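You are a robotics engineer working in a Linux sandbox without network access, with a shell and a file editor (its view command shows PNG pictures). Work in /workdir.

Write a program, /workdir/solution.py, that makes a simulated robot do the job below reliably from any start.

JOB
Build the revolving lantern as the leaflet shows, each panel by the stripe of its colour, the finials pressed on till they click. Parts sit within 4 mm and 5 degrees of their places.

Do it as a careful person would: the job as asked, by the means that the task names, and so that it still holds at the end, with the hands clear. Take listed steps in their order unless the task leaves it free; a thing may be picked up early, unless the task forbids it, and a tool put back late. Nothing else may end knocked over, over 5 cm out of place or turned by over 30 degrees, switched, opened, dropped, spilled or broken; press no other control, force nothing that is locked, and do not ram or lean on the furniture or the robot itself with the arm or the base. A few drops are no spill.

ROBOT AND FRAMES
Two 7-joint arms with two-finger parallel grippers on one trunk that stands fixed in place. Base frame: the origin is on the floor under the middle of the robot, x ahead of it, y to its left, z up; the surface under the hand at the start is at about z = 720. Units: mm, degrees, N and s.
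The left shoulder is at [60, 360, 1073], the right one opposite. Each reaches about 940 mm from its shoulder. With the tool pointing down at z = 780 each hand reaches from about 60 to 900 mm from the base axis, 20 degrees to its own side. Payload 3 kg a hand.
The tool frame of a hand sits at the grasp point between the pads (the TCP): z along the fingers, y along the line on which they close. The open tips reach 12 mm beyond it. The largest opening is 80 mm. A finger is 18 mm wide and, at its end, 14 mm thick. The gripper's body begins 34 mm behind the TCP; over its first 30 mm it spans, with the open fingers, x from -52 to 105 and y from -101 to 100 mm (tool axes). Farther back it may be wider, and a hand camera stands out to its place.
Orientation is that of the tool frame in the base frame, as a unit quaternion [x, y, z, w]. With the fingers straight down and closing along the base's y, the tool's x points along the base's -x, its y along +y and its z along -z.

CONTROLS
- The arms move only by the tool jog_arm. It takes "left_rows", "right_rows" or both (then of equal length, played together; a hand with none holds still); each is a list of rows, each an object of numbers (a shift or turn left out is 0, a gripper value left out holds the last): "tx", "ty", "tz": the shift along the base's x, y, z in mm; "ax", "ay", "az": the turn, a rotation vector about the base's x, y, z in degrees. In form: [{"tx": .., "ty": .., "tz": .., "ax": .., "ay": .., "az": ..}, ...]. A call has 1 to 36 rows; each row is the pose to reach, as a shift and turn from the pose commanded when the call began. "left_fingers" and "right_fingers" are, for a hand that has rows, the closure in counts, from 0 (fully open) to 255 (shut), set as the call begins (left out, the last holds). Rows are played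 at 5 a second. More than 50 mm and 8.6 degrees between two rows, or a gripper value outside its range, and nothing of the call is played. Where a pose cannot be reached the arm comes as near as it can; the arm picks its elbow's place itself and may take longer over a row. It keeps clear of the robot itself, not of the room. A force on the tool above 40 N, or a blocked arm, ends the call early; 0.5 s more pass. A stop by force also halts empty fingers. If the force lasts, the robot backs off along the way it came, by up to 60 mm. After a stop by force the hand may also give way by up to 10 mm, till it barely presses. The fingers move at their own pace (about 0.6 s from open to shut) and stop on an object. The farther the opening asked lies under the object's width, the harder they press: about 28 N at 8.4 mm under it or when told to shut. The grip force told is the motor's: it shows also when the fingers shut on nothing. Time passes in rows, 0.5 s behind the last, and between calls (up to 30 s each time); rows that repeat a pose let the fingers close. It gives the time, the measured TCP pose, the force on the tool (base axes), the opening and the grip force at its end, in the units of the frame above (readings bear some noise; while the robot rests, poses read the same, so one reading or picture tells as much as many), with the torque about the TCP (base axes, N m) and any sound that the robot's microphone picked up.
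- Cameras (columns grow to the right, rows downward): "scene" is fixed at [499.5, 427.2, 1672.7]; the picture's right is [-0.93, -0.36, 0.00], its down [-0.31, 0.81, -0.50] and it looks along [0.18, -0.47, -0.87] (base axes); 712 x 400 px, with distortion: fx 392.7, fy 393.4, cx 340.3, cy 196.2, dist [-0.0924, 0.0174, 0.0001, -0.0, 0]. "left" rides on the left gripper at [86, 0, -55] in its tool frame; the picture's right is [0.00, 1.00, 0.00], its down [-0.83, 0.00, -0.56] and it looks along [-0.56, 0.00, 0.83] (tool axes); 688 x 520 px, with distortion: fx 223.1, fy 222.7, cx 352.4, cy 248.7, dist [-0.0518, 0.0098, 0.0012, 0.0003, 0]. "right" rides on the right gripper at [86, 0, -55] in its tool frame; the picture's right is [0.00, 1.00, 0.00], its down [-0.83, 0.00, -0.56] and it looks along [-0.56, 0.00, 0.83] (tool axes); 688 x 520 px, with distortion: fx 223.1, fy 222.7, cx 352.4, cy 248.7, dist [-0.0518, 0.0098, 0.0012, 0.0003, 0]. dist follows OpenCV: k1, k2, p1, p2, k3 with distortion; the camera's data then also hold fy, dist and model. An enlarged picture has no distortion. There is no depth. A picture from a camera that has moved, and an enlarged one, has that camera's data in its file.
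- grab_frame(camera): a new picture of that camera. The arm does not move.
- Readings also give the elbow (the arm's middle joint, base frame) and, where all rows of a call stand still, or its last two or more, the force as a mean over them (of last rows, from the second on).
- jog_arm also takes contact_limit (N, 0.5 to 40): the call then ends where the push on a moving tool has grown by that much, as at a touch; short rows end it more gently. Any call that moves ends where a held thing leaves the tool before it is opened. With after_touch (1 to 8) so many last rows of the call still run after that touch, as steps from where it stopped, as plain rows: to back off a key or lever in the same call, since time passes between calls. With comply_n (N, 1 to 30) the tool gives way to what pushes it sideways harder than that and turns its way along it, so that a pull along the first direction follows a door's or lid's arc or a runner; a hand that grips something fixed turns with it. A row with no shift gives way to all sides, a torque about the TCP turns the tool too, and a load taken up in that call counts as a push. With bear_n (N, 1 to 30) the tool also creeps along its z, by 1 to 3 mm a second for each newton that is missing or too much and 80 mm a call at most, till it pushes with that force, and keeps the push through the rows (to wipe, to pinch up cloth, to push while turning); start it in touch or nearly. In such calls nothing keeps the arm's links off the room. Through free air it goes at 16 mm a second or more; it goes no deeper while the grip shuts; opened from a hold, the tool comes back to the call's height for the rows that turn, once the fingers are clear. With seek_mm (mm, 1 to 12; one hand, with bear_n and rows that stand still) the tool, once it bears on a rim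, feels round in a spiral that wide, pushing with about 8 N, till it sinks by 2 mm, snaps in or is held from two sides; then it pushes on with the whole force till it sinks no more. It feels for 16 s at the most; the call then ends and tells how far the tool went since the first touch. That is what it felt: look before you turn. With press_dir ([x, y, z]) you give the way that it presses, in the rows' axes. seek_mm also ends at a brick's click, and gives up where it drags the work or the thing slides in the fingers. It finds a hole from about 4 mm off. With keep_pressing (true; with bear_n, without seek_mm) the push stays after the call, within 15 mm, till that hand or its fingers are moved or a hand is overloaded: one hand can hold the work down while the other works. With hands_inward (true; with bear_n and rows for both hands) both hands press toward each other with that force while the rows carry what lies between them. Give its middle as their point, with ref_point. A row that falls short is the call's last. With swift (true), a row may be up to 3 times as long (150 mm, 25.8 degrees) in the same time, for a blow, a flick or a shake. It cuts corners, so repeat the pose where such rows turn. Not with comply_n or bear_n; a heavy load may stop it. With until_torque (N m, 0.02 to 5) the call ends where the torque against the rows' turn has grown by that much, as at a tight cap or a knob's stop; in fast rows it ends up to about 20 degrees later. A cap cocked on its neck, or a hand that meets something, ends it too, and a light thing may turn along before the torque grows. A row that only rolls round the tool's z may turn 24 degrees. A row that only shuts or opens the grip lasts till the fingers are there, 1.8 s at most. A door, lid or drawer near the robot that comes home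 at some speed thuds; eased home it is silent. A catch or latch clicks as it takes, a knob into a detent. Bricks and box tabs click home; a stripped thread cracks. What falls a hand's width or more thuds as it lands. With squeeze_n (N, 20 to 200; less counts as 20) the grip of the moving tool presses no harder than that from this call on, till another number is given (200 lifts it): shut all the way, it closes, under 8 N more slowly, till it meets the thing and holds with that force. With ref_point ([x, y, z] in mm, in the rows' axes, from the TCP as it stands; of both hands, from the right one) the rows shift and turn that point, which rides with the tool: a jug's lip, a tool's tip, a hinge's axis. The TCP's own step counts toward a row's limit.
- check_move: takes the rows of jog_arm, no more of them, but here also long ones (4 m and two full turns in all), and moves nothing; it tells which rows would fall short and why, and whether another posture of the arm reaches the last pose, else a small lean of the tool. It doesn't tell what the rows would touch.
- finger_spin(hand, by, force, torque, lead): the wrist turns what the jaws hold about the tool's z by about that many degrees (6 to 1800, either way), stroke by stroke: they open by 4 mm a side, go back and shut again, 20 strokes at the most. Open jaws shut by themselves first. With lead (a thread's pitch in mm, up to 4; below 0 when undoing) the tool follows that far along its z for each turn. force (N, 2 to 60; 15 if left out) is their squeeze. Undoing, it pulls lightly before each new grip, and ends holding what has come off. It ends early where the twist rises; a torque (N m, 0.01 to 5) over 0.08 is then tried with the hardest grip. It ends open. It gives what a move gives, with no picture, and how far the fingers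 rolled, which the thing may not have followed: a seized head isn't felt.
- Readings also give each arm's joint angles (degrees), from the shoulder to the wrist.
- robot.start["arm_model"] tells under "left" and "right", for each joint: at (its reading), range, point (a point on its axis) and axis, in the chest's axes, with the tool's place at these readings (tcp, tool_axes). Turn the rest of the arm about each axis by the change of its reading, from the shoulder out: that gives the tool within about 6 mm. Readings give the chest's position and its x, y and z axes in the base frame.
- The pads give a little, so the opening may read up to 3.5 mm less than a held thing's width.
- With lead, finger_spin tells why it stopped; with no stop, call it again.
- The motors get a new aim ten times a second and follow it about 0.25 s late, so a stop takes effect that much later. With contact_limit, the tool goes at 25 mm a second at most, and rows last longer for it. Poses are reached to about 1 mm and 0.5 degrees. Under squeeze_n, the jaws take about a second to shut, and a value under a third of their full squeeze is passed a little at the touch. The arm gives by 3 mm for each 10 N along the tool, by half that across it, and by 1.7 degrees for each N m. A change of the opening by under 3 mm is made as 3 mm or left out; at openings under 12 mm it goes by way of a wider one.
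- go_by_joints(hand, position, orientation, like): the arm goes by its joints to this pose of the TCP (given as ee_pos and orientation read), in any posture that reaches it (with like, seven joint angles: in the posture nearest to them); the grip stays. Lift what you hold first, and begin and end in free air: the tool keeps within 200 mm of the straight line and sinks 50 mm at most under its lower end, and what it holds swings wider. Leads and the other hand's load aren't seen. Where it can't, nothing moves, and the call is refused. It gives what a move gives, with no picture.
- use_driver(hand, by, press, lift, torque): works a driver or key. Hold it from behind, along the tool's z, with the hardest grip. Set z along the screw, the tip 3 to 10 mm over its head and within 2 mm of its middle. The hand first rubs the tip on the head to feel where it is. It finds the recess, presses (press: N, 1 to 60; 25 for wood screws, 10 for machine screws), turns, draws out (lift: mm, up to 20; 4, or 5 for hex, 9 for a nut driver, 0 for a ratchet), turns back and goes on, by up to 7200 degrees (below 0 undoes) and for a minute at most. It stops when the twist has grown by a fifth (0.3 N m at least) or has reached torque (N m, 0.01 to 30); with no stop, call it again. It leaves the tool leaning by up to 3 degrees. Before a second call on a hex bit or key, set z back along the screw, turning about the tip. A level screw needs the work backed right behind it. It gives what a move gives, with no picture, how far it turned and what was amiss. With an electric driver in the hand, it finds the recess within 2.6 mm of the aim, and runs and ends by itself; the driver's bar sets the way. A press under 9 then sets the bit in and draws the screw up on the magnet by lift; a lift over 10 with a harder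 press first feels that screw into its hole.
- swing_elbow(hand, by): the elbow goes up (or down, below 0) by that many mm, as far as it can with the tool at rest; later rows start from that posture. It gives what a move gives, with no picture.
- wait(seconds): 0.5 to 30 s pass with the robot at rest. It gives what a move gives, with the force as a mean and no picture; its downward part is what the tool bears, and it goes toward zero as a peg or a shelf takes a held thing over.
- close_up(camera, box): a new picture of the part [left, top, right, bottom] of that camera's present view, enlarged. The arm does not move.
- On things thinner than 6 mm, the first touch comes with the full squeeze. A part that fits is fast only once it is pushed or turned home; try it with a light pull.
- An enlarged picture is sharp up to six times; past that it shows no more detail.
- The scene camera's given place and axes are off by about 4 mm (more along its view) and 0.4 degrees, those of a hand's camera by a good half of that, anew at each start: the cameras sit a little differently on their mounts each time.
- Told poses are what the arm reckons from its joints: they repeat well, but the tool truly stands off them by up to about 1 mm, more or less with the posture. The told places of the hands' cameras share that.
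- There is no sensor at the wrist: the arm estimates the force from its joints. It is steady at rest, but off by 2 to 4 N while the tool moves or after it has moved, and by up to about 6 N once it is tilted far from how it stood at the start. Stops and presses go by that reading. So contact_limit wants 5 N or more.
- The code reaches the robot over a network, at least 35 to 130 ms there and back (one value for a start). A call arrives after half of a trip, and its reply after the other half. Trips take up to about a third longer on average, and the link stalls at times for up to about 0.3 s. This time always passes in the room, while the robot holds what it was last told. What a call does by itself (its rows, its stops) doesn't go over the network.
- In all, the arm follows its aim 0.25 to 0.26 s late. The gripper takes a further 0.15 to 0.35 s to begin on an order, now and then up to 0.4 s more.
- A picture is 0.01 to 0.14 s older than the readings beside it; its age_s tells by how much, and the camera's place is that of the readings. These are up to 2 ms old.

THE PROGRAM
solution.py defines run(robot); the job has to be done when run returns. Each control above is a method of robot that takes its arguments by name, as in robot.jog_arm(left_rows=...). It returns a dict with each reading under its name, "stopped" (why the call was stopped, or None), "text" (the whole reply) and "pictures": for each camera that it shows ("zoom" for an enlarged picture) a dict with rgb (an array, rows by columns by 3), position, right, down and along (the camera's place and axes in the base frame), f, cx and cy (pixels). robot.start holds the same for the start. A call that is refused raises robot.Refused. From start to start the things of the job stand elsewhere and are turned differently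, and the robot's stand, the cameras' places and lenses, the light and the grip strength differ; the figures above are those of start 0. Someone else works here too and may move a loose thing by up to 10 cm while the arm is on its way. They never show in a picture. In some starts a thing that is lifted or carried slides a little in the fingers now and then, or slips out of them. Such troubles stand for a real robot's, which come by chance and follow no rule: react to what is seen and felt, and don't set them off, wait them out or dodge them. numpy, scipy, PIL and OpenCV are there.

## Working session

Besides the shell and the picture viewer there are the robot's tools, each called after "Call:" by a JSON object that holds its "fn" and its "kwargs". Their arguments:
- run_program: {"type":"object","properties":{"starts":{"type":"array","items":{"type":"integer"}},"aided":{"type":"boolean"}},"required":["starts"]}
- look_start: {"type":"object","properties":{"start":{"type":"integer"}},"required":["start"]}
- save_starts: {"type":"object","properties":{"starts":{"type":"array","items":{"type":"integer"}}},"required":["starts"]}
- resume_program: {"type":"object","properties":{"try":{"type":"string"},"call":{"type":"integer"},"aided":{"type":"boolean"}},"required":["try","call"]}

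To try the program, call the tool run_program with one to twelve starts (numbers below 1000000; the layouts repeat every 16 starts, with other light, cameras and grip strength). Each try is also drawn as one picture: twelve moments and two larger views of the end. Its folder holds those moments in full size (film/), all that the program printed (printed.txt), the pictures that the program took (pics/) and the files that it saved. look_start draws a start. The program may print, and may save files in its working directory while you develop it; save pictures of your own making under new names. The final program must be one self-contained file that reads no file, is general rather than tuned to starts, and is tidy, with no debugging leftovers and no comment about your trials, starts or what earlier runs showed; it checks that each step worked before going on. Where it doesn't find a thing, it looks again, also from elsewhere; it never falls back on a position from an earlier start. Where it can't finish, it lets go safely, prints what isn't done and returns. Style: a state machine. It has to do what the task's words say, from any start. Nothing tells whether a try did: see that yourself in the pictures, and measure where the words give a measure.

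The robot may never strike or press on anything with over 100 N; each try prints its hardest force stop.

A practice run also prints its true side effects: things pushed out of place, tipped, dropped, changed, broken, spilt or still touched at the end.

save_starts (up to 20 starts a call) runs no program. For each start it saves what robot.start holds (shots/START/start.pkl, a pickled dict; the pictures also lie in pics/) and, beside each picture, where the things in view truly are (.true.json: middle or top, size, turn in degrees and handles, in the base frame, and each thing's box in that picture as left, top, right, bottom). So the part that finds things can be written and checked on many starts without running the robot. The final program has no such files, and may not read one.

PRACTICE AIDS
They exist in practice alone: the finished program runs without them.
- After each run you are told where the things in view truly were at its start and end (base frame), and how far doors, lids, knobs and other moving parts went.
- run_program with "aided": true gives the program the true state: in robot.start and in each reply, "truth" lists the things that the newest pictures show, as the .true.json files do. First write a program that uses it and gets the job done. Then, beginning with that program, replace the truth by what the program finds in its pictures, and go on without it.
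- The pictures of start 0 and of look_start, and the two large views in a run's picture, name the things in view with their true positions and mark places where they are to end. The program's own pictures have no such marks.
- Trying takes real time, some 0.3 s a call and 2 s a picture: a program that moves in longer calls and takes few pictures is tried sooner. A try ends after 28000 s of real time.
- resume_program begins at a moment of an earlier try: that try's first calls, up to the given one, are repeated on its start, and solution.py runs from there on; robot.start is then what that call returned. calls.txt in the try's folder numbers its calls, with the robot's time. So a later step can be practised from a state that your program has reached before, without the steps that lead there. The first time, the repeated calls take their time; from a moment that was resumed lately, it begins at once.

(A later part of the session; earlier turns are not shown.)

```bash
cd /workdir; cat src/e_motion.py; cat src/b_arm.py
```

```text
# ----------------------------------------------------------------------------------------------
# The robot among the things: clearance, routes, moves and pictures.
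# ----------------------------------------------------------------------------------------------
FULL_OPENING = 80.0
ROUTE_CLEARANCE = 16.0
ROW_SHIFT, ROW_TURN, MOST_ROWS = 45.0, 7.8, 36
SAFE_HEIGHTS = (0, 860, 900, 940, 980, 1020, 1060, 1100, 1160)
ARM_MARGIN = 35.0          # by which the robot keeps its arms farther apart than their shapes need
BUMP = 12.0                # N; more than the reading of the force is ever off by
CROWDED = "other arm"      # in a reply that tells why a row falls short


class Trouble(Exception):
    """A step didn't work as meant."""
    weight = 1


class NoWay(Trouble):
    """A hand can't get to where it is wanted."""


class Slipped(Trouble):
    """A thing has left the fingers."""


class Lost(Trouble):
    """A thing isn't to be found."""
    weight = 3


class Stuck(Trouble):
    """No hand can bring a part to its place."""
    weight = 3


class LanternMoved(Trouble):
    """The base isn't where it was believed to be."""


class Bumped(LanternMoved):
    """A hand has met something on a way that was believed to be clear."""
    weight = 3


class Hand:
    """An arm with its gripper and its camera."""

    def __init__(self, start, name):
        self.name, self.arm = name, Kinematics(start, name)
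        self.load = None               # the thing that it holds
        self.hold = None               # that thing's pose in the tool frame
        self.grip_width = 0.0          # the opening when it took that thing
        self.aim = None                # the pose commanded, which rows count from
        self.read(start)
        self.lens = start["pictures"][name]
        self.mount = inverse(self.pose) @ camera_pose(self.lens)
        self.mount_error, self.board_colour = np.eye(4), BOARD_COLOUR
        self.home = pose((420, self.arm.side * 470, 1120), TOOL_DOWN)

    def read(self, reply):
        rotation = Rotation.from_quat(reply[self.name + "_orientation"]).as_matrix()
        self.settle(pose(reply[self.name + "_ee_pos"], rotation))
        self.joints = np.array(reply[self.name + "_joint angles"], float)
        self.opening = float(reply[self.name + "_gripper_width"])
        self.force = float(np.linalg.norm(reply[self.name + "_ft_force"]))
        if self.aim is None or reply["stopped"]:
            self.aim = self.pose

    def aimed_at(self, target):
        """Notes a command; the arm always rests within its dead band of the pose commanded."""
        off = max(distance(self.pose, target) / 0.9, angle_between(self.pose, target) / 0.6)
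        self.aim = target if off <= 1 else between(self.pose, target, 0 if off > 3 else 1 / off)

    def settle(self, tool):
        self.pose = tool
        if self.load:
            self.load.pose = tool @ self.hold

    def holds(self):
        """Whether the fingers are still as far apart as when they took their load."""
        return self.opening > self.grip_width - min(4.0, 0.6 * self.grip_width)

    def gripper(self, tool):
        return [solid.moved(tool) for solid in PALM[:3] + finger_solids(self.opening)]

    def solids(self, tool=None, joints=None, margin=0.0):
        """The hand and the arm with a margin, as they stand or at another pose."""
        tool, joints = (self.pose, self.joints) if tool is None else (tool, joints)
        middles, radii = self.arm.balls(joints)
        return self.gripper(tool) + [solid.moved(tool) for solid in PALM[3:] + [CAMERA_BODY]] + [
            Solid(pose(middle), (radius, radius, 0.8 * radius), True)
            for middle, radius in zip(middles[0], radii + margin)]


def paced(poses, steps):
    """Poses one row apart along a path, no farther than the step that each stretch allows."""
    times = [0.0]
    for a, b, step in zip(poses, poses[1:], steps):
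        shift, spin = distance(a, b), angle_between(a, b)
        times.append(times[-1] + max((shift + 1.5 * spin) / step, shift / ROW_SHIFT,
                                     spin / ROW_TURN, 1e-6))
    places = np.interp(np.linspace(0, times[-1], math.ceil(times[-1]) + 1)[1:],
                       times, np.arange(len(poses)))
    stretches = np.minimum(places.astype(int), len(poses) - 2)
    return [between(poses[i], poses[i + 1], place - i) for i, place in zip(stretches, places)]


def row_to(target, start):
    spin = turn_vector(target[:3, :3] @ start[:3, :3].T)
    values = np.r_[target[:3, 3] - start[:3, 3], spin].round(3).tolist()
    return dict(zip(("tx", "ty", "tz", "ax", "ay", "az"), values))


def counts(opening):
    return int(round(255 * (1 - np.clip(opening / FULL_OPENING, 0, 1))))


class Cell:
    """The robot and the things that it knows of."""

    def __init__(self, robot):
        self.robot = robot
        self.left, self.right = self.hands = [Hand(robot.start, name) for name in ("left", "right")]
        self.things = []
        self.unexplored = []           # solids around what hasn't been looked at yet
        self.heard = ""

    def call(self, control, **arguments):
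        try:
            reply = getattr(self.robot, control)(**arguments)
        except self.robot.Refused as refusal:
            raise Trouble(f"{control} was refused: {refusal}") from refusal
        self.heard += str(reply.get("heard") or "")
        for hand in self.hands:
            if hand.name + "_ee_pos" in reply:
                hand.read(reply)
        return reply

    def other(self, hand):
        return self.right if hand is self.left else self.left

    def solids(self, *without):
        return [TABLE] + [solid for thing in self.things if thing not in without
                          for solid in thing.solids()]

    def play(self, hand, poses, opening=None, **options):
        """Leads the tool through poses, one to a row, and gives the last call's reply."""
        if opening is not None:
            options[hand.name + "_fingers"] = counts(opening)
        while True:
            near = itertools.takewhile(lambda target: angle_between(target, hand.aim) < 170, poses[:MOST_ROWS])
            rows = [row_to(target, hand.aim) for target in near]
            reply = self.call("jog_arm", **{hand.name + "_rows": rows}, **options)
            reached, poses = poses[len(rows) - 1], poses[len(rows):]
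            if not reply["stopped"]:
                hand.aimed_at(reached)
            if hand.load and opening is None and not hand.holds():
                raise Slipped(f"a {hand.load.kind.name} has slipped out of the fingers")
            if CROWDED in reply["text"] and distance(hand.pose, reached) > 2:
                raise NoWay("the arms are in each other's way")
            if reply["stopped"] or not poses or distance(hand.pose, reached) > 4:
                return reply

    def glide(self, hand, waypoints, step=15.0, rest=1, **options):
        """Moves straight from waypoint to waypoint."""
        poses = [row for a, b in zip([hand.aim] + waypoints, waypoints)
                 for row in paced([a, b], [step])]
        return self.play(hand, poses + poses[-1:] * rest, **options)

    def clearances(self, hand, joints, opening, solids):
        """The room around the hand, its load and its arm, at each posture of a path."""
        skin = [PALM_SKIN[::2], finger_skin(opening)[::2], finger_skin(hand.opening)[1::2]]
        skin = np.vstack(skin + ([apply(hand.hold, hand.load.kind.skin)] if hand.load else []))
        middles, radii = hand.arm.balls(joints)
        for tool, balls in zip(hand.arm.forward(joints)[0], middles):
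            yield min(least_gap(apply(tool, skin), solids), least_gap(balls, solids, radii))

    def exits(self, hand, tool, joints, height, aside, opening, solids):
        """Clear ways from a pose, first aside and then up to a height, as postures and their room."""
        rise, first = max(0.0, height - tool[2, 3]), shifted(tool, aside)
        for back in (0.0, 0.5) if rise else (0.0,):
            top = hand.arm.within_reach(shifted(first, rise * (UP - back * tool[:3, 2] * (1, 1, 0))))
            path = hand.arm.follow(joints, [first] * any(aside) + ([top] if rise else []))
            if path is not None:
                room = list(self.clearances(hand, path, opening, solids))
                if min(room) > min(room[0], 8.0) - 2:
                    yield path, room

    def route(self, hand, target, posture, opening, solids):
        """The rows of a clear way to the target in that posture, or None."""
        lowest, afar = min(hand.pose[2, 3], target[2, 3]), distance(hand.pose, target) > 70
        heights = [height for height in SAFE_HEIGHTS
                   if height > lowest or (height == 0 and (lowest >= SAFE_HEIGHTS[1] or not afar))]
        outward, ways_in = np.array((0, hand.arm.side, 0)), {}
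        asides = 0 * outward, 130 * outward, -110 * hand.pose[:3, 2], 130 * outward - (130, 0, 0)
        for aside, height in itertools.product(asides, heights):
            if height not in ways_in:
                ways_in[height] = list(self.exits(hand, target, posture, height, asides[0], opening, solids))
            for (up, first), (down, last) in itertools.product(
                    self.exits(hand, hand.pose, hand.joints, height, aside, opening, solids), ways_in[height]):
                count = math.ceil(np.abs(down[-1] - up[-1]) @ (8, 8, 6, 6, 2, 3, 1.5) / 30) + 1
                joints = np.vstack([up, np.linspace(up[-1], down[-1], count + 1)[1:-1], down[::-1]])
                tools = [hand.aim, *hand.arm.forward(joints)[0][1:-1], target]
                done = np.cumsum([0] + [distance(a, b) + angle_between(a, b)
                                        for a, b in zip(tools, tools[1:])])
                needed = np.min([np.minimum(gap + 0.7 * far, max(gap, 0) + 0.15 * far)
                                 for gap, far in ((first[0], done), (last[0], done[-1] - done))], 0)
                across, room = slice(len(up), -len(down)), list(first)
                for gap, need in zip(self.clearances(hand, joints[across], opening, solids), needed[across]):
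                    if gap < min(need, ROUTE_CLEARANCE) - 2:
                        break
                    room.append(gap)
                else:
                    room = np.maximum(room + last[::-1], 0.0)
                    return paced(tools, 12 + 1.2 * np.minimum(room[:-1], room[1:]))
        return None

    def travel(self, hand, target, posture=None, opening=None, alone=True):
        """Goes to the target by a clear way, if need be by way of home. Alone: the other goes home."""
        other = self.other(hand)
        if alone:
            self.withdraw(other)
        width = hand.opening if opening is None else opening
        for _ in range(4):
            postures = hand.arm.postures(target, hand.joints) if posture is None else [posture]
            if not postures:
                break
            goal = min(postures, key=lambda joints: np.abs(joints - hand.joints).sum())
            apart = list(self.clearances(hand, np.array([hand.joints, goal]), width, other.solids()))
            solids = self.solids(hand.load) + self.unexplored
            solids += other.solids(margin=np.clip(min(apart) - 10, 0, ARM_MARGIN))
            rows = apart[1] > 5 and self.route(hand, target, goal, width, solids)
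            if rows:
                if self.play(hand, rows + rows[-1:], opening)["stopped"] or hand.force > BUMP:
                    raise Bumped(f"the {hand.name} hand has met something on its way")
                self.raise_elbow(hand, goal)
                if distance(hand.pose, target) < 3 and angle_between(hand.pose, target) < 2:
                    return
            elif alone and target is not hand.home and distance(hand.pose, hand.home) > 10:
                self.travel(hand, hand.home)
            else:
                break
        raise NoWay(f"the {hand.name} hand finds no way to {target[:3, 3].round()}")

    def raise_elbow(self, hand, posture):
        """Brings the elbow back up if the arm has let it sink below that of the posture meant."""
        meant, found = hand.arm.forward([posture, hand.joints])[1][:, 3, 2]
        if meant - found > 20:
            self.call("swing_elbow", hand=hand.name, by=float(meant - found))
            self.note("elbow", by=float(meant - found), left=float(meant - hand.arm.forward(hand.joints)[1][0, 3, 2]))  #dev

    def withdraw(self, hand):
        """Takes a hand home; if the other one bars the way, that one goes home first."""
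        if distance(hand.pose, hand.home) < 10:
            return
        try:
            self.travel(hand, hand.home, alone=False)
        except NoWay:
            for one in (self.other(hand), hand):
                self.travel(one, one.home, alone=False)

    def has_room(self, hand, target):
        """Whether the robot would let a hand go straight to a pose past the other arm."""
        rows = [row_to(between(hand.aim, target, share), hand.aim) for share in (0.2, 0.6, 1.0)]
        return CROWDED not in self.call("check_move", **{hand.name + "_rows": rows})["text"]

    def picture(self, hand, points, margin=10.0):
        """An enlarged picture from a hand's camera that shows the points and a margin around."""
        lens, local = hand.lens, apply(inverse(hand.pose @ hand.mount), np.atleast_2d(points))
        depth = np.maximum(local[:, 2], 10.0)
        flat = np.clip(local[:, :2] / depth[:, None], -1.8, 1.8)
        square = (flat ** 2).sum(1, keepdims=True)
        flat *= 1 + lens["dist"][0] * square + lens["dist"][1] * square ** 2
        pixels = flat * lens["f"] + (lens["cx"], lens["cy"])
        size = np.array(lens["rgb"].shape[1::-1], float)
        border = (margin * lens["f"] / depth)[:, None]
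        low, high = np.clip((pixels - border).min(0), 0, size), np.clip((pixels + border).max(0), 0, size)
        span = size * max(((high - low) / size).max(), 1 / 6)
        corner = np.clip((low + high - span) / 2, 0, size - span)
        reply = self.call("close_up", camera=hand.name,
                          box=np.r_[corner, corner + span].round().astype(int).tolist())
        blockers = hand.gripper(hand.pose) + self.other(hand).solids()
        return View(reply["pictures"]["zoom"], hand, blockers)

    def viewpoints(self, hand, points, azimuth, elevation, reach, spin=None, period=360.0,
                   keep_off=(), hidden_by=None):
        """Tool poses and postures from which the camera sees the points, the best first.

        It is wanted at that azimuth (within the period), elevation and reach from them."""
        points = np.atleast_2d(points)
        target = points.mean(0)
        outward = heading(target - hand.arm.shoulder)
        turns = np.array([tool_rotation(outward + swing, lean, roll)
                          for swing in (-50, -25, 0, 25, 50) for lean in (0, 20, 40, 60)
                          for roll in ((-90, 0, 90, 180) if spin is None else (spin,))])
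        eyes = [target + turn((0, 0, around)) @ turn((0, -up, 0)) @ (far, 0, 0)
                for around in azimuth + np.arange(0, 360, 22.5)
                for up in (elevation - 15, elevation, elevation + 15)
                for far in (0.8 * reach, reach, 1.25 * reach, 1.6 * reach)]
        tools = np.tile(np.eye(4), (len(eyes), len(turns), 1, 1))
        tools[..., :3, :3] = turns
        tools[..., :3, 3] = np.array(eyes)[:, None] - turns @ hand.mount[:3, 3]
        tools = np.vstack([hand.aim[None], tools.reshape(-1, 4, 4)])
        cameras = tools @ hand.mount
        ways = cameras[:, :3, 3] - target
        local = (points - cameras[:, None, :3, 3]) @ cameras[:, :3, :3]
        aside, under = np.degrees(np.arctan2(local[..., :2].transpose(2, 0, 1), local[..., 2]))
        framing = ((aside / 45) ** 6 + ((under + 15) / 32) ** 6).mean(1)
        far = np.linalg.norm(ways, axis=1)
        around = wrapped(np.degrees(np.arctan2(ways[:, 1], ways[:, 0])) - azimuth, period)
        up = np.degrees(np.arcsin(ways[:, 2] / far))
        cost = ((around * np.cos(np.radians(elevation)) / 22) ** 2 + ((up - elevation) / 18) ** 2
                + (np.log(far / reach) / 0.3) ** 2 + framing
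                + angles_from(hand.pose[:3, :3], tools) / 150 + 1.5)
        cost[0] += -1.5 if spin is None else np.inf
        cost[(hand.arm.slack(tools) < 5) | (framing > 12)] = np.inf
        solids = self.solids(hand.load) + self.unexplored + list(keep_off)
        hidden_by = self.solids(hand.load) if hidden_by is None else hidden_by
        waiting = [(cost[i], False, i) for i in np.argsort(cost)[:500] if np.isfinite(cost[i])]
        while waiting:
            total, rated, i = heapq.heappop(waiting)
            if not rated:
                blocked = hidden(cameras[i][:3, 3], points, hidden_by + hand.gripper(tools[i]), -0.6)
                heapq.heappush(waiting, (total + 12 * blocked.mean(), True, i))
            elif least_gap(apply(tools[i], PALM_SKIN[::3]), solids) >= 20:
                for posture in hand.arm.postures(tools[i], hand.joints) if i else [hand.joints]:
                    if next(self.clearances(hand, posture[None], hand.opening, solids)) > 20:
                        yield tools[i], posture
                        break

    def face(self, hand, points, *wishes, alone=True, suits=lambda: True, **more):
        """Brings a hand's camera to a good view of the points that suits; tells whether it could."""
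        for tool, posture in itertools.islice(self.viewpoints(hand, points, *wishes, **more), 8):
            try:
                if distance(tool, hand.aim) > 0:
                    self.travel(hand, tool, posture, alone=alone)
            except NoWay:
                continue
            if suits():
                return True
        return False


# ----------------------------------------------------------------------------------------------
# The shape and the kinematics of an arm.
# ----------------------------------------------------------------------------------------------
FINGER_TIP = 12.0          # how far the pads reach beyond the TCP
PAD_MIDDLE = 3.0           # where the middle of the pads lies along the tool
WRIST_BACK = 207.0         # from the TCP back to the level of the wrist
WRIST_ASIDE = 88.0         # from the tool's axis to the middle of the wrist
WRIST_REACH = 715.0        # from the shoulder to the wrist, a little short of full stretch
PALM = [box((-17, 17), (-98, 98), (-44, -34)), box((-23, 23), (-101, 101), (-68, -42)),
        box((-29, 29), (-104, 101), (-100, -68)), box((-52, -28), (-14, 14), (-83, -41)),
        box((28, 55), (-7, 7), (-96, -70)), box((55, 75), (-7, 7), (-84, -58)),
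        cylinder(45, (-160, -106)), box((-36, 36), (20, 88), (-148, -106)),
        box((-12, 12), (-106, -30), (-116, -100))]
CAMERA_BODY = box((72, 107), (-21, 21), (-77, -38))
PALM_SKIN = np.vstack([solid.skin(9.0) for solid in PALM + [CAMERA_BODY]])
PALM_SKIN = PALM_SKIN[np.min([solid.gap(PALM_SKIN) for solid in PALM], 0) > -1.0]
PALM_CORNERS = PALM_SKIN[np.unique((PALM_SKIN @ np.vstack([circle(16) + z * UP for z in (0.3, 0.8, 2)]).T).argmax(0))]


def finger_solids(opening):
    """Both fingers in the tool frame, at an opening."""
    sections = [(9, (0, 14), (-6, 8)), (7, (0, 14), (8, FINGER_TIP)), (9.5, (7, 20), (-15, -6)),
                (10, (11, 26), (-34, -15))]
    return [box((-half, half), side * (opening / 2 + np.array(y)), z)
            for side in (-1, 1) for half, y, z in sections]


FINGER_SKIN = np.vstack([solid.skin(5.0) for solid in finger_solids(0.2)])


def finger_skin(opening):
    return FINGER_SKIN + np.outer(np.sign(FINGER_SKIN[:, 1]), (0, opening / 2, 0))


class Kinematics:
    """Joint angles to poses and back, for many postures at once."""

    def __init__(self, start, hand):
        model = start["arm_model"][hand]
        chest = pose(start["chest position"], np.array(start["chest axes"], float).T)
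        self.zero = np.array(model["at"], float)
        self.limits = np.array(model["range"], float)
        self.points = apply(chest, model["point"])
        self.axes = np.array([chest[:3, :3] @ unit(axis) for axis in model["axis"]])
        axes = Rotation.from_matrix(np.array(model["tool_axes"], float).T).as_matrix()
        self.tool = chest @ pose(model["tcp"], axes)
        self.shoulder = self.points[1]
        self.side = math.copysign(1.0, self.shoulder[1])
        self.crosses = np.array([np.cross(np.eye(3), axis) for axis in self.axes])

    def forward(self, joints):
        """Tool poses, and a point on and the direction of each joint's axis."""
        angles = np.radians(np.atleast_2d(joints) - self.zero)
        rotation, shift = np.tile(np.eye(3), (len(angles), 1, 1)), np.zeros((len(angles), 3))
        points, axes = [], []
        for i, cross in enumerate(self.crosses):
            points.append(rotation @ self.points[i] + shift)
            axes.append(rotation @ self.axes[i])
            angle = angles[:, i, None, None]
            rotation = rotation @ (np.eye(3) + np.sin(angle) * cross
                                   + (1 - np.cos(angle)) * (cross @ cross))
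            shift = points[-1] - rotation @ self.points[i]
        moved = np.tile(np.eye(4), (len(angles), 1, 1))
        moved[:, :3, :3], moved[:, :3, 3] = rotation, shift
        return moved @ self.tool, np.stack(points, 1), np.stack(axes, 1)

    def slack(self, tools):
        """How much farther the arm could stretch at tool poses, at best."""
        way = tools[..., :3, 3] - WRIST_BACK * tools[..., :3, 2] - self.shoulder
        along = (way * tools[..., :3, 2]).sum(-1)
        across = np.sqrt(np.maximum((way * way).sum(-1) - along ** 2, 0.0))
        return WRIST_REACH - np.hypot(along, across - WRIST_ASIDE)

    def within_reach(self, tool):
        """The tool pose, drawn level towards the shoulder as far as the reach needs."""
        for _ in range(6):
            inward = unit((self.shoulder - tool[:3, 3]) * (1, 1, 0))
            tool = shifted(tool, inward * max(0.0, 6.0 - self.slack(tool)))
        return tool

    def solve(self, targets, seeds, rounds=40, settle=0.0):
        """Joints for each target from its seed, and whether the target is reached.

        With settle, the spare joint motion leads the elbow up and away from the joints' ends."""
        joints, scale = np.array(seeds, float), 300.0
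        low, high = self.limits[:, 0] + 4, self.limits[:, 1] - 4
        low[3] = 33.0
        at_end = (joints <= low) | (joints >= high)
        for count in range(rounds + 1):
            tools, points, axes = self.forward(joints)
            twist = targets[:, :3, :3] @ tools[:, :3, :3].transpose(0, 2, 1)
            twist = Rotation.from_matrix(twist).as_rotvec()
            error = np.c_[(targets[:, :3, 3] - tools[:, :3, 3]) / scale, twist]
            size = np.linalg.norm(error, axis=1)
            if count == rounds or (not settle and size.max() < 5e-4):
                return joints, size < 4e-3
            jacobian = np.concatenate(
                [np.cross(axes, tools[:, None, :3, 3] - points) / scale, axes], 2)
            outward = np.einsum("nji,ni->nj", jacobian, error)
            jacobian[at_end & np.where(outward > 0, joints >= high, joints <= low)] = 0.0
            pull = np.zeros_like(joints)
            if settle and count < rounds - 8:
                pull = -settle * ((joints - (low + high) / 2) / (high - low) * 2) ** 5
                pull[:, 2] -= 0.3 * settle * np.radians(joints[:, 2])
            error *= np.minimum(1, 0.5 / (size + 1e-9))[:, None]
            error -= np.einsum("nji,nj->ni", jacobian, pull)
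            gram = jacobian.transpose(0, 2, 1) @ jacobian + 1e-3 * np.eye(6)
            step = (jacobian @ np.linalg.solve(gram, error[..., None]))[..., 0] + pull
            step *= np.minimum(1, 0.5 / (np.abs(step).max(1) + 1e-9))[:, None]
            joints = np.clip(joints + np.degrees(step), low, high)

    def postures(self, target, near=None):
        """The distinct comfortable postures that reach a tool pose."""
        swing = -self.side * heading(target[:3, 3] - self.shoulder)
        seeds = [(swing, 40, 0, 85, wrist, bend, last) for last in (-150, -45, 60)
                 for wrist, bend in ((0, 45), (80, 40), (-80, 40), (0, -10))]
        seeds = ([] if near is None else [near]) + seeds
        joints, reached = self.solve(np.tile(target, (len(seeds), 1, 1)), seeds, settle=0.6)
        found = []
        for posture in joints[reached]:
            upright = abs(posture[2]) < 75 and posture[1] > -45
            if upright and all(np.abs(posture - other).max() > 25 for other in found):
                found.append(posture)
        return found

    def follow(self, joints, waypoints):
        """The postures along straight moves through the waypoints, or None if out of reach."""
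        path, start = [np.array(joints, float)], self.forward(joints)[0][0]
        for end in waypoints:
            steps = max(1, math.ceil(max(distance(start, end) / 30, angle_between(start, end) / 8)))
            for step in range(1, steps + 1):
                joints, reached = self.solve(between(start, end, step / steps)[None], path[-1:], 12)
                if not reached[0] or np.abs(joints[0] - path[-1]).max() > 30:
                    return None
                path.append(joints[0])
            start = end

    def balls(self, joints):
        """Balls that cover the arm from the elbow to the hand: their middles and radii."""
        tools, points, axes = self.forward(joints)
        wrist, elbow, across = points[:, 4], points[:, 3], -axes[:, 5]
        back = axes[:, 4] * np.sign(((elbow - wrist) * axes[:, 4]).sum(1))[:, None]
        along = tools[:, :3, 2]
        neck = tools[:, :3, 3] - WRIST_BACK * along
        rods = [(neck - 50 * along, neck + 50 * along, 47, 5), (neck - 8 * across, wrist, 53, 4),
                (wrist - 14 * across, wrist + 80 * across, 60, 4),
                (wrist + 90 * across + 50 * back, wrist + 70 * across + 160 * back, 42, 4),
                (wrist + 40 * across + 190 * back, wrist + 240 * back, 58, 2),
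                (wrist + 290 * back, elbow, 75, 3)]
        middles = [a + (b - a) * share for a, b, _, count in rods
                   for share in np.linspace(0, 1, count)]
        radii = [radius for _, _, radius, count in rods for _ in range(count)]
        return np.stack(middles, 1), np.array(radii, float)
```

```bash
cd /workdir; cat src/f_scene.py; cat src/a_geometry.py | head -130
```

```text
# ----------------------------------------------------------------------------------------------
# Finding the things on the table.
# ----------------------------------------------------------------------------------------------
BOARD_TOP = TABLE_TOP + BOARD_THICKNESS
WORK_AREA = (450, -750), (1100, 600)
TABLE_SPAN = 230, 580                       # from the middle of the board
RESTING = (5, 5, 0.5, 0.5, 0.5, 10)         # how far off a first guess of a pose may be
TIPPED = (5, 5, 5, 15, 15, 15)
GOOD_FIT, SURE_FIT = 0.42, 0.58
EDGE_ON_FIT = 0.25
POLISH_TRIES = 50
PANELS = (RED_PANEL, YELLOW_PANEL)
KIT = {RED_PANEL: 2, YELLOW_PANEL: 2, CROWN: 1, CAROUSEL: 1, POST: 4, SPINDLE: 1, TEA_LIGHT: 2,
       FINIAL: 4}
STANDS = {RED_PANEL: RAILS, YELLOW_PANEL: RAILS, POST: RACK, SPINDLE: RACK, CROWN: BATTENS}
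KIT_ROOM = box((-210, 110), (-480, 440), (0, 165))      # around the base


def is_racked(thing):
    return STANDS.get(thing.kind) is RACK and tilt_of(thing.pose) < 10


def regauged(thing):
    """Turns a round thing about its axis so that its y lies level."""
    if thing.kind.is_round and 3 < tilt_of(thing.pose) < 177:
        level = thing.pose[:3, :3].T @ np.cross(UP, thing.pose[:3, 2])
        thing.pose = thing.pose @ flat_pose(0, 0, 0, heading(level) - 90)


class Scene(Cell):
    """The cell, and the means to learn what stands where in it."""

    def __init__(self, robot):
        super().__init__(robot)
        self.base = self.board = None

    def every(self, kind):
        return [thing for thing in self.things if thing.kind is kind]

    def best_views(self, thing, views, count=4):
        """The sharpest views of a thing, each from another place."""
        skin, solids, rated = thing.skin()[::1 + len(thing.kind.skin) // 40], self.solids(thing), []
        for view in views:
            sharpness = view.focus / view.project(thing.middle())[1]
            seen = view.shows(skin, solids).mean()
            if seen > 0.25:
                rated.append((seen ** 2 * sharpness, view))
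        chosen = []
        for _, view in sorted(rated, key=lambda pair: -pair[0]):
            if all(distance(view.told, other.told) > 5 for other in chosen):
                chosen.append(view)
        return chosen[:count]

    def measure(self, thing, views, spread, reaches=(8.0,), judges=None):
        """Fits a thing to views from where it is believed to be, and gives the fit's quality."""
        fit = Fit(views, [thing], self.solids(thing))
        freedom = fit.free([thing], spread, pose(thing.middle()))
        for reach in reaches:
            fit.search(freedom, reach)
        if len(views) > 1:
            fit.free_views(views, 0.4, 0.03)
        fit.refine()
        regauged(thing)
        return fit.quality(thing, judges)

    def guesses(self, kind, frame, fallen):
        """The poses worth trying for a kind around a rough one, with their spreads and handicaps."""
        middle, upright = apply(frame, kind.middle), tilt_of(frame) < 1
        if kind is POST and upright:
            frame = flat_pose(*frame[:3, 3], yaw_of(self.board.pose))
        yield (frame, RESTING, 0.0) if upright else (frame, TIPPED, 0.03)
        if kind is CROWN and upright:
            for height in (BOARD_TOP, BOARD_TOP + 8):
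                yield pose(np.r_[frame[:2, 3], height], frame[:3, :3]), RESTING, 0.0
        if kind is POST and upright:
            for yaw in (22.5, 45, 67.5):
                yield frame @ flat_pose(0, 0, 0, yaw), RESTING, 0.06
        if kind is FINIAL or (kind in (TEA_LIGHT, CAROUSEL) and fallen):
            floor = round(Thing(kind, frame).skin()[:, 2].min())
            for rest in kind.rests:
                for yaw in range(0, 360, 45 if tilt_of(rest) > 1 else 360):
                    yield flat_pose(*middle[:2], floor, yaw) @ rest, (3, 3, 0.7, 2, 2, 20), 0.0
        if kind in (TEA_LIGHT, CAROUSEL) and self.board:
            local = apply(inverse(self.board.pose), middle)
            beyond = np.abs(local[:2]) - self.board.kind.solids[0].half[:2]
            for axis in np.flatnonzero(np.abs(beyond) < kind.radius):
                outward = self.board.pose[:3, axis] * np.sign(local[axis])
                for tilt in (15, 30, 45):
                    rotation = turn(tilt * np.cross(UP, outward))
                    centre = np.r_[middle[:2], BOARD_TOP - 5 + kind.middle[2]]
                    yield pose(centre - rotation @ kind.middle, rotation), TIPPED, 0.04

    def identify(self, kind, frame, views, fallen=False):
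        """The best fit of a kind near a rough pose: the thing and the fit's quality."""
        views = self.best_views(Thing(kind, frame), views)
        best = Thing(kind, frame), 0.0
        for start, spread, handicap in self.guesses(kind, frame, fallen) if len(views) > fallen else ():
            thing = Thing(kind, start)
            reach = 8.0 + kind.radius / 20
            quality = self.measure(thing, views, spread, (reach, reach / 2)) - handicap
            if quality > best[1]:
                best = thing, quality
        best[0].views = views
        return self.polish(*best) if fallen and best[1] > GOOD_FIT / 2 else best

    def oddness(self, thing):
        """A handicap for a pose that cuts into things, floats, lies off the table or is hardly seen."""
        firm = [solid for other in self.things if other.kind.edges is not None for solid in other.solids()]
        beyond = np.abs(apply(inverse(self.board.pose), thing.middle())[:2]) - TABLE_SPAN
        faults = [-least_gap(thing.skin(), [TABLE] + firm) - 2, least_gap(thing.skin(), self.solids()) - 4, *beyond]
        return 0.03 * np.maximum(faults, 0).sum() + (len(self.best_views(thing, thing.views)) < 2)

    def polish(self, thing, quality):
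        """Starts a fit anew from poses all around the best so far that isn't odd."""
        kind, random = thing.kind, np.random.default_rng(0)
        quality, idle = quality - self.oddness(thing), 0
        while idle < POLISH_TRIES * (1 if quality > GOOD_FIT / 2 else 0.2):
            spin = turn(random.normal(size=3) * (5, 5, 25 if kind is POST else 5) * max(1, 40 / kind.radius))
            over = turn((180 * (kind in (POST, SPINDLE) and idle % 3 == 2), 0, 0))
            shift = random.normal(size=3) * np.ptp(kind.skin, axis=0).clip(50) / 10
            other = Thing(kind, thing.pose @ pose(kind.middle + shift, spin @ over) @ pose(-kind.middle))
            other.views = thing.views
            value = self.measure(other, thing.views, TIPPED, (12.0, 6.0))
            value -= self.oddness(other) if value > quality else 0.0
            idle = 0 if value > quality + 0.01 else idle + 1
            if value > quality:
                thing.pose, quality = other.pose, value
        return thing, quality

    def sightings(self, kind, count, views, area, heights, fallen=False):
        """Things of a kind that may be in an area of the views and aren't known, with their qualities."""
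        low = [BOARD, RACK, BATTENS, BASE] + [CROWN] * (RED not in kind.inner[:, 3])
        covered = [solid for thing in self.things if thing.kind not in low for solid in thing.solids()]
        covered += [stripe.moved(base.pose) for base in self.every(BASE) for stripe in STRIPES]
        rests = kind.rests if fallen or kind is FINIAL else kind.rests[:1]
        for frame, _ in ColourMap(views, covered, *area).candidates(kind, rests, heights, count):
            if not self.is_known(Thing(kind, frame)):
                thing, quality = self.identify(kind, frame, views, fallen)
                self.note("find", thing, score=_, quality=quality)  #dev
                if not self.is_known(thing):
                    yield thing, quality

    def is_known(self, thing):
        """Whether a thing takes much the same room as a known one of its kind."""
        for other in self.every(thing.kind):
            gaps = np.min([solid.gap(thing.skin()) for solid in other.solids()], 0)
            if np.mean(gaps < 2) > 0.25 or np.linalg.norm(other.middle() - thing.middle()) < 14:
                return True
        return False

    def find(self, kind, count, views, area, heights):
        """Seeks things of a kind in an area of the views, notes them and gives them."""
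        found = []
        for thing, quality in self.sightings(kind, 2 * count + 3, views, area, heights):
            if quality > GOOD_FIT:
                found.append(thing)
                self.things.append(thing)
                if len(found) == count:
                    break
        return found

    def note(self, *what, **values):  #dev
        pass  #dev

    def calibrate(self, views):
        """Finds how each camera sits on its mount from views of the base, taken all round."""
        views = [view for view in views if view.shows(self.base.skin()[::9]).mean() > 0.8]
        fit = Fit(views, [self.base], self.solids(self.base))
        fit.free([self.base], (8, 8, 0.5, 0.02, 0.02, 3))
        mounts = {hand: fit.free([view for view in views if view.hand is hand], (1.5, 1.5, 3, 0.25, 0.25, 0.25))
                  for hand in self.hands}
        for view in views:
            leeway = fit.free([view], (7, 7, 3, 0.1, 0.1, 1.5), pose(self.base.middle()))
            for reach in (18.0, 6.0):
                fit.search(leeway, reach, views=[view])
            leeway.spread /= 1000
        fit.refine((3.5, 5.0, 3.5))
        fit.free_views(views, 0.35, 0.03)
        fit.refine()
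        for hand, mount in mounts.items():
            hand.mount_error = hand.mount_error @ mount.motion()
        quality = fit.quality(self.base)
        for view in views:
            view.pose = view.told @ view.hand.mount_error
        return quality

    def balance(self, views):
        """Takes the board's colour in each camera from the ground around the base."""
        ring = np.vstack([apply(self.base.pose, circle(60) * radius) for radius in (120, 135, 150)])
        for hand in self.hands:
            samples = [view.sample(view.project(ring)[0][None])[0, view.shows(ring, self.solids())]
                       for view in views if view.hand is hand]
            samples = np.vstack(samples + [BOARD_COLOUR])
            bright = samples[samples[:, 1] >= np.percentile(samples[:, 1], 35)]
            whole = bright[bright.max(1) < 250] if (bright.max(1) < 250).sum() > 20 else bright
            hand.board_colour = np.median(whole / whole[:, 1:2], 0) * np.median(bright[:, 1])

    def find_base(self):
        """Finds the base in a wide view, from where the hands are or from above the table."""
        table = np.array([(x, y, BOARD_TOP) for x in (500, 950) for y in (-350, 350)])
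        places = [(hand, None) for hand in self.hands]
        places += [(hand, pose((500, hand.arm.side * y, 1100), tool_rotation(0, 10)))
                   for y in (120, 300) for hand in self.hands[::-1]]
        for hand, place in places:
            if place is not None:
                self.travel(hand, place)
            found = self.find(BASE, 1, [self.picture(hand, table)], WORK_AREA, [BOARD_TOP])
            if found:
                found[0].pose = BASE.twin(found[0].pose, np.eye(4))
                return found[0]
        raise Trouble("the base is nowhere to be seen")

    def region(self, xs, ys, z):
        """The corners of a rectangle that lies as given from the base."""
        return self.base.pose[:3, 3] + [(x, y, z) for x in xs for y in ys]

    def tour(self, stops):
        """Views of some regions from each stop, which is a hand and what it is to face."""
        views = []
        for hand, regions, *wishes in stops:
            if self.face(hand, regions[0], *wishes, hidden_by=[]):
                views += [self.picture(hand, region, 20) for region in regions]
        return views

    def find_kit(self, views):
        """Seeks the parts that are still missing, and tells whether none is missing now."""
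        middle = self.base.pose[:2, 3]
        area = middle + (-300, -560), middle + (220, 520)
        for kind, count in KIT.items():
            missing = count - len(self.every(kind))
            heights = {CROWN: [BOARD_TOP + 8], TEA_LIGHT: [BOARD_TOP, TABLE_TOP],
                       CAROUSEL: [BOARD_TOP, TABLE_TOP]}.get(kind, [BOARD_TOP])
            for thing in self.find(kind, missing, views, area, heights) if missing else ():
                if kind in STANDS:
                    yaw = yaw_of((thing if kind in PANELS else self.board).pose)
                    self.things.append(Thing(STANDS[kind], flat_pose(*thing.pose[:2, 3], BOARD_TOP, yaw)))
        return all(len(self.every(kind)) == count for kind, count in KIT.items())

    def take_stock(self):
        """Looks over the table, calibrates the cameras and finds all the parts."""
        self.things, self.unexplored = [], [box((450, 1200), (-700, 700), (TABLE_TOP, 1000))]
        self.base = self.find_base()
        middle = self.base.pose[:3, 3]
        self.board = Thing(BOARD, pose(middle + (-41, 0, -BOARD_THICKNESS)))
        self.things = [self.base, self.board]
        leaflet = Thing(LEAFLET, pose(middle + (135, 20, -BOARD_THICKNESS)))
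        self.unexplored = [KIT_ROOM.moved(pose(middle))] + leaflet.solids()
        base, centre = self.region((-80, 80), (-80, 80), 28), self.region((-230, 110), (-170, 170), 8)
        right, left = self.region((-240, 130), (-490, -90), 8), self.region((-230, 110), (90, 430), 50)
        far = self.region((-40, 150), (-490, -90), 8)
        views = self.tour([
            (self.right, [right, base], 200, 55, 400, 0), (self.right, [base, centre], 180, 55, 290, 0),
            (self.right, [base, centre], -90, 55, 290, 90), (self.right, [far, right, base], 0, 80, 380, 180),
            (self.left, [left, base], 170, 50, 380, 0), (self.left, [base, centre], 135, 55, 290, 0),
            (self.left, [base, centre], 90, 55, 290, -90), (self.left, [left, base], 0, 80, 400, 180)])
        if self.calibrate(views) < GOOD_FIT:
            raise Trouble("the views of the base don't agree")
        self.balance(views)
        self.board.pose = pose(self.base.pose[:3, 3] + (-41, 0, -BOARD_THICKNESS))
        self.measure(self.board, views, (30, 30, 0.02, 0.02, 0.02, 2), (40, 15, 6))
        wide = [view for view in views if view.focus < 500]
        behind = middle[:2] + (60, -350), middle[:2] + (420, 350)
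        if not self.find(LEAFLET, 1, wide, behind, [TABLE_TOP]):
            self.things.append(leaflet)
        del self.unexplored[1:]
        for y in (-290, -440, -150, 0, 200, None):
            if self.find_kit(views):
                self.unexplored = []
                return
            if y is None:
                raise Trouble("not all the parts are to be seen")
            hand = self.right if middle[1] + y < 0 else self.left
            near, far = (self.region(xs, (y - 110, y + 110), 8) for xs in ((-240, 0), (-40, 170)))
            views += self.tour([(hand, [far, near], 0, 75, 270, 180),
                                (hand, [near, far], 90 * hand.arm.side, 55, 280)])

    def confirm(self, thing, hand):
        """Measures a thing anew in a picture from a hand near it; tells whether it is still there."""
        view, believed = self.picture(hand, thing.skin(), 22), thing.pose
        views = [view] + self.best_views(thing, thing.views, 3)
        fit = Fit(views, [thing], self.solids(thing))
        fit.free([thing], (1.5, 1.5, 0.7, 1.5, 1.5, 2), pose(thing.middle()))
        fit.free_views(views[1:], 1.0, 0.1)
        whole = fit.free(views[1:] + [thing], (1.2, 1.2, 0.5, 0.02, 0.02, 0.02), pose(thing.middle()))
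        fit.search(whole, 4.0, views=[view])
        fit.refine()
        quality = fit.quality(thing, [view])
        self.note("confirm", thing, views=[view], quality=quality, moved=thing.middle() - apply(believed, thing.kind.middle))  #dev
        if quality < GOOD_FIT:
            thing.pose = believed
        return quality >= (EDGE_ON_FIT if thing.kind in PANELS else GOOD_FIT)

    def spot(self, thing, views, span):
        """The best fit for a missing thing within a span of where it was, lying or standing."""
        centre = thing.middle()[:2]
        heights = [BOARD_TOP, TABLE_TOP] + [apply(other.pose, other.kind.top)[2] for other in self.things
                                            if other.kind in (BASE, CROWN)]
        best = self.identify(thing.kind, thing.pose, views, True)
        self.note("find", best[0], quality=best[1])  #dev
        others = self.sightings(thing.kind, 6, views, (centre - span, centre + span), heights, True)
        while best[1] < SURE_FIT and (other := next(others, None)):
            best = max(best, other, key=lambda sighting: sighting[1])
        return best

    def seek(self, thing):
        """Finds a thing again that may not be where it was believed to be, looking ever wider."""
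        centre, views = np.r_[thing.middle()[:2], BOARD_TOP], []
        hands = sorted(self.hands, key=lambda hand: np.linalg.norm(hand.arm.shoulder - centre))
        self.things.remove(thing)
        height = min(BASE_HEIGHT + thing.kind.top[2], thing.skin()[:, 2].max() - BOARD_TOP)
        self.unexplored = [cylinder(100 + thing.kind.radius, (0, max(height, thing.kind.top[2]))).moved(pose(centre))]
        try:
            for span, hand in ((130, hands[0]), (260, hands[0]), (260, hands[1]), (450, hands[0])):
                region = centre + [(x * span, y * span, 0) for x, y in CORNERS]
                core = centre + (region - centre) * 90 / span
                fresh = self.tour([(hand, [core, region], azimuth + span / 4, elevation, 190 + span / 2)
                                   for azimuth, elevation in ((150, 60), (40, 75), (-90, 65))])
                views += fresh
                for chosen in (views, fresh) if views != fresh else (views,):
                    found, quality = self.spot(thing, chosen, span)
                    if quality > GOOD_FIT + 0.05:
                        self.note("found", found, views=found.views, q=quality)  #dev
                        thing.pose, thing.views, thing.in_doubt = found.pose, found.views, False
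                        return
        finally:
            self.things.append(thing)
            self.unexplored = []
        raise Lost(f"a {thing.kind.name} is lost")


"""Builds the revolving lantern of the leaflet with two arms and their hand cameras."""
import heapq
import itertools
import math

import cv2
import numpy as np
from scipy.spatial.transform import Rotation

# ----------------------------------------------------------------------------------------------
# Geometry. Lengths are in mm, angles in degrees, poses are 4 x 4 matrices.
# ----------------------------------------------------------------------------------------------
UP = np.array([0.0, 0.0, 1.0])
TOOL_DOWN = np.diag([-1.0, 1.0, -1.0])


def turn(vector):
    """The rotation matrix of a rotation vector."""
    return cv2.Rodrigues(np.radians(np.asarray(vector, float)))[0]


def turn_vector(matrix):
    return np.degrees(Rotation.from_matrix(matrix).as_rotvec())


def pose(position=(0, 0, 0), rotation=None):
    result = np.eye(4)
    result[:3, 3] = position
    if rotation is not None:
        result[:3, :3] = rotation
    return result


def flat_pose(x, y, z, yaw=0.0):
    return pose((x, y, z), turn((0, 0, yaw)))


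def inverse(frame):
    return np.linalg.inv(frame)


def apply(frame, points):
    return np.asarray(points, float) @ frame[:3, :3].T + frame[:3, 3]


def shifted(frame, by):
    return pose(frame[:3, 3] + by, frame[:3, :3])


def between(start, end, share):
    spin = turn_vector(end[:3, :3] @ start[:3, :3].T)
    return pose(start[:3, 3] + share * (end[:3, 3] - start[:3, 3]),
                turn(share * spin) @ start[:3, :3])


def distance(a, b):
    return float(np.linalg.norm(a[:3, 3] - b[:3, 3]))


def angle_between(a, b):
    return float(np.linalg.norm(turn_vector(a[:3, :3] @ b[:3, :3].T)))


def angles_from(rotation, frames):
    """The angle by which each of many poses is turned from a rotation."""
    cosines = ((frames[:, :3, :3] * rotation).sum((1, 2)) - 1) / 2
    return np.degrees(np.arccos(np.clip(cosines, -1, 1)))


def unit(vector):
    return np.asarray(vector, float) / (np.linalg.norm(vector) + 1e-12)


def heading(vector):
    return math.degrees(math.atan2(vector[1], vector[0]))


def yaw_of(frame):
    return heading(frame[:3, 0])


def tilt_of(frame):
    return math.degrees(math.acos(np.clip(frame[2, 2], -1, 1)))


def wrapped(angle, period=360.0):
    return (angle + period / 2) % period - period / 2


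def aligning(a, b):
    """The shortest rotation that takes the direction a to the direction b."""
    axis, cosine = np.cross(a, b), float(np.dot(a, b))
    if np.linalg.norm(axis) < 1e-9:
        return np.eye(3) if cosine > 0 else turn(180 * unit(np.cross(a, (0.6, 0.8, 0.1))))
    return turn(unit(axis) * math.degrees(math.atan2(np.linalg.norm(axis), cosine)))


def tool_rotation(towards, lean, spin=0.0, roll=0.0):
    """A tool that leans from straight down towards a heading.

    With spin 0 its camera is under it, with spin 180 on top; roll tips the closing line."""
    return (turn((0, 0, towards)) @ turn((roll, 0, 0)) @ turn((0, -lean, 0))
            @ turn((0, 0, spin)) @ TOOL_DOWN)


def circle(count):
    angles = np.linspace(0, 2 * np.pi, count, endpoint=False)
    return np.c_[np.cos(angles), np.sin(angles), np.zeros(count)]


class Solid:
    """A box or an upright cylinder in the frame of the thing that it belongs to."""

    def __init__(self, frame, half, is_round=False):
        self.frame, self.half, self.is_round = frame, np.asarray(half, float), is_round
        self.reach = float(np.linalg.norm(self.half))

    def moved(self, frame):
        return Solid(frame @ self.frame, self.half, self.is_round)

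    def gap(self, points):
        """The signed distance of each point from the surface."""
        local = (points - self.frame[:3, 3]) @ self.frame[:3, :3]
        if self.is_round:
            over = np.stack([np.hypot(local[:, 0], local[:, 1]) - self.half[0],
                             np.abs(local[:, 2]) - self.half[2]], 1)
        else:
            over = np.abs(local) - self.half
        return np.sqrt((np.maximum(over, 0) ** 2).sum(1)) + np.minimum(over.max(1), 0)
```

```bash
cd /workdir; ls runs | tail -40; ls runs/028_start76 runs/028_start76/film; tail -30 runs/028_start76/log.txt | cut -c1-220; cat dev/hooks.py
```

```text
022_start51
022_start52
022_start53
022_start54
022_start55
024_start51
025_start56
025_start57
025_start58
025_start59
025_start60
025_start61
025_start62
025_start63
025_start65
025_start67
025_start70
025_start71
026_start57
026_start67
027_start100
027_start101
027_start102
027_start103
027_start104
027_start105
027_start106
027_start107
028_start72
028_start73
028_start74
028_start75
028_start76
028_start77
028_start78
028_start79
028_start80
028_start81
028_start82
028_start83
runs/028_start76:
calls.txt
film
film.png
log.txt
ov
pics
printed.txt
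replies.pkl
solution.py

runs/028_start76/film:
00_0s.png
01_21s.png
02_64s.png
03_105s.png
04_142s.png
05_193s.png
06_243s.png
07_306s.png
08_387s.png
09_507s.png
10_628s.png
11_774s.png
#403 gauge q 0.60 fq 0.78 own [-0.2  0.4  2.2  0.1 -0.   0.1] whole [ 0.   0.2  0.3 -0.1] slid 0.00
#403 inspect off 2.58 turned 0.46 at [  0.1 -57.3  30.5]
#403 task red panel [  22.4 -225.3   59.1] tilt 1 right c2.3 to [-57.6   0.3  28. ] tilt 0 z [ -0.2  -0.  -10. ] [  0.   0. -10.] t=694 real=1246 cpu=112
#406 confirm quality 0.60 moved [ 1.   0.6 -0.6]
#408 grip width 2.40 off [-0.7 -0.2 -0.3]
   #410 jog_arm stopped=stopped in row 18 (right hand): the held thing left the tool; the comm heard=None
#410 PRINT Trouble: a red panel has slipped out of the fingers.
#410 recover
#421 find red panel [-15.7 -90.8 239. ] tilt 2 quality 0.00
#421 find red panel [-11.5 -82.5  56.3] tilt 18 score 0.65 quality 0.89
#421 found red panel [-11.5 -82.5  56.3] tilt 18 q 0.89
#430 around red panel [-10.3 -83.2  56.7] tilt 18 q 0.64 n 2
#430 around finial [-147.8   29.7   12.9] tilt 0 q 0.70 n 2
#430 around finial [-181.5 -132.1   12.4] tilt 0 q 0.85 n 2
#430 around finial [-162.9  118.6   13.2] tilt 1 q 0.76 n 2
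#430 unblock
#430 PRINT Trouble: no red panel can be brought to its place.
#430 recover
#439 find red panel [-11.1 -83.7  56.7] tilt 19 quality 0.90
#439 found red panel [-11.1 -83.7  56.7] tilt 19 q 0.90
#439 unblock
#439 PRINT Trouble: no red panel can be brought to its place.
#439 recover
#448 find red panel [-11.  -83.7  56.4] tilt 19 quality 0.91
#448 found red panel [-11.  -83.7  56.4] tilt 19 q 0.91
#448 unblock
#448 PRINT Trouble: no red panel can be brought to its place.
#448 finish
#449 PRINT Not in place: red panel, crown, finial, finial, finial, finial.
end t=774 real=1370 cpu=131


import pickle as _pk, time as _tm, os as _os
np.set_printoptions(suppress=True, precision=1, linewidth=250)
def _overlay(view,things,solids):
    im=view.rgb.copy()
    for t in things:
        if t.kind.edges is None:continue
        tr=Trace(view,t,solids,1.0)
        if not tr.count:continue
        off,cl=tr.match(1.0);g=cl*np.exp(-.5*off**2/(.35**2+tr.grain**2))
        for p,q in zip(view.project(tr.points)[0],g): cv2.circle(im,(int(p[0]*16),int(p[1]*16)),24,(0,255,0) if q>.4 else (0,80,255),-1,cv2.LINE_AA,4)
    return im
class _Logged:
    def __init__(s,r): s.r=r;s.start=r.start;s.Refused=r.Refused;s.n=0;s.f=open('replies.pkl','wb');_pk.dump(r.start,s.f);s.t=0
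    def __getattr__(s,name):
        def f(**k):
            try: reply=getattr(s.r,name)(**k)
            except s.r.Refused as e:
                _pk.dump((name,k,str(e)),s.f);raise
            s.n+=1;s.t=reply.get('time_s',s.t)
            slim=dict(reply);slim['pictures']={c:{a:b for a,b in p.items() if a!='rgb'} for c,p in reply.get('pictures',{}).items()}
            _pk.dump((name,k,slim),s.f);s.f.flush()
            if reply.get('stopped') or reply.get('heard'): _LOG.write('   #%d %s stopped=%.70s heard=%s\n'%(s.n,name,reply.get('stopped'),reply.get('heard')))
            return reply
        return f
_LOG=None
def _note(self,what,thing=None,views=(),things=None,plan=None,reply=None,**k):
    n=getattr(self.robot,'n',0);B=self.origin[:3,3] if self.origin is not None else 0
    if what=='state':
        if k['name'] in('recover','unblock','finish','push_back'):_LOG.write('#%d %s\n'%(n,k['name']))
        return
    out=['#%d'%n,what]
    if thing is not None and what in('task','find','found','aside','around'): out+=[thing.kind.name,thing.middle()-B,'tilt %.0f'%tilt_of(thing.pose)]
    if plan: out+=[plan.hand.name,'c%.1f'%plan.cost,'to',plan.place.frame[:3,3]-B,'tilt %.0f'%tilt_of(plan.place.frame),'z',plan.pick.tool[:3,2]*10,plan.place.tool[:3,2]*10,'t=%.0f real=%.0f cpu=%.0f'%(self.robot.t,_tm.time()-_T0,_tm.process_time())]
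    for a,b in k.items(): out+=[a,'%.2f'%b if isinstance(b,float) else b]
    if reply is not None: out+=['F',np.array(reply[self.task.hand.name+'_ft_force'])]
    _LOG.write(' '.join(map(str,out))+'\n');_LOG.flush()
    if views:
        _os.makedirs('ov',exist_ok=True)
        cv2.imwrite('ov/%03d_%s.jpg'%(n,what),np.hstack([cv2.resize(_overlay(v,things or [thing],self.solids()+thing.solids()),(800,600),interpolation=cv2.INTER_AREA) for v in views])[...,::-1])
Scene.note=_note
def run(robot):
    global _LOG,_T0
    _LOG=open('log.txt','w');_T0=_tm.time();_p=print
    globals()['print']=lambda *a:(_p(*a),_LOG.write('#%d PRINT %s\n'%(job.robot.n,' '.join(map(str,a)))),_LOG.flush())
    job=Job(_Logged(robot));job.run();_LOG.write('end t=%.0f real=%.0f cpu=%.0f\n'%(job.robot.t,_tm.time()-_T0,_tm.process_time()));_LOG.close()
```

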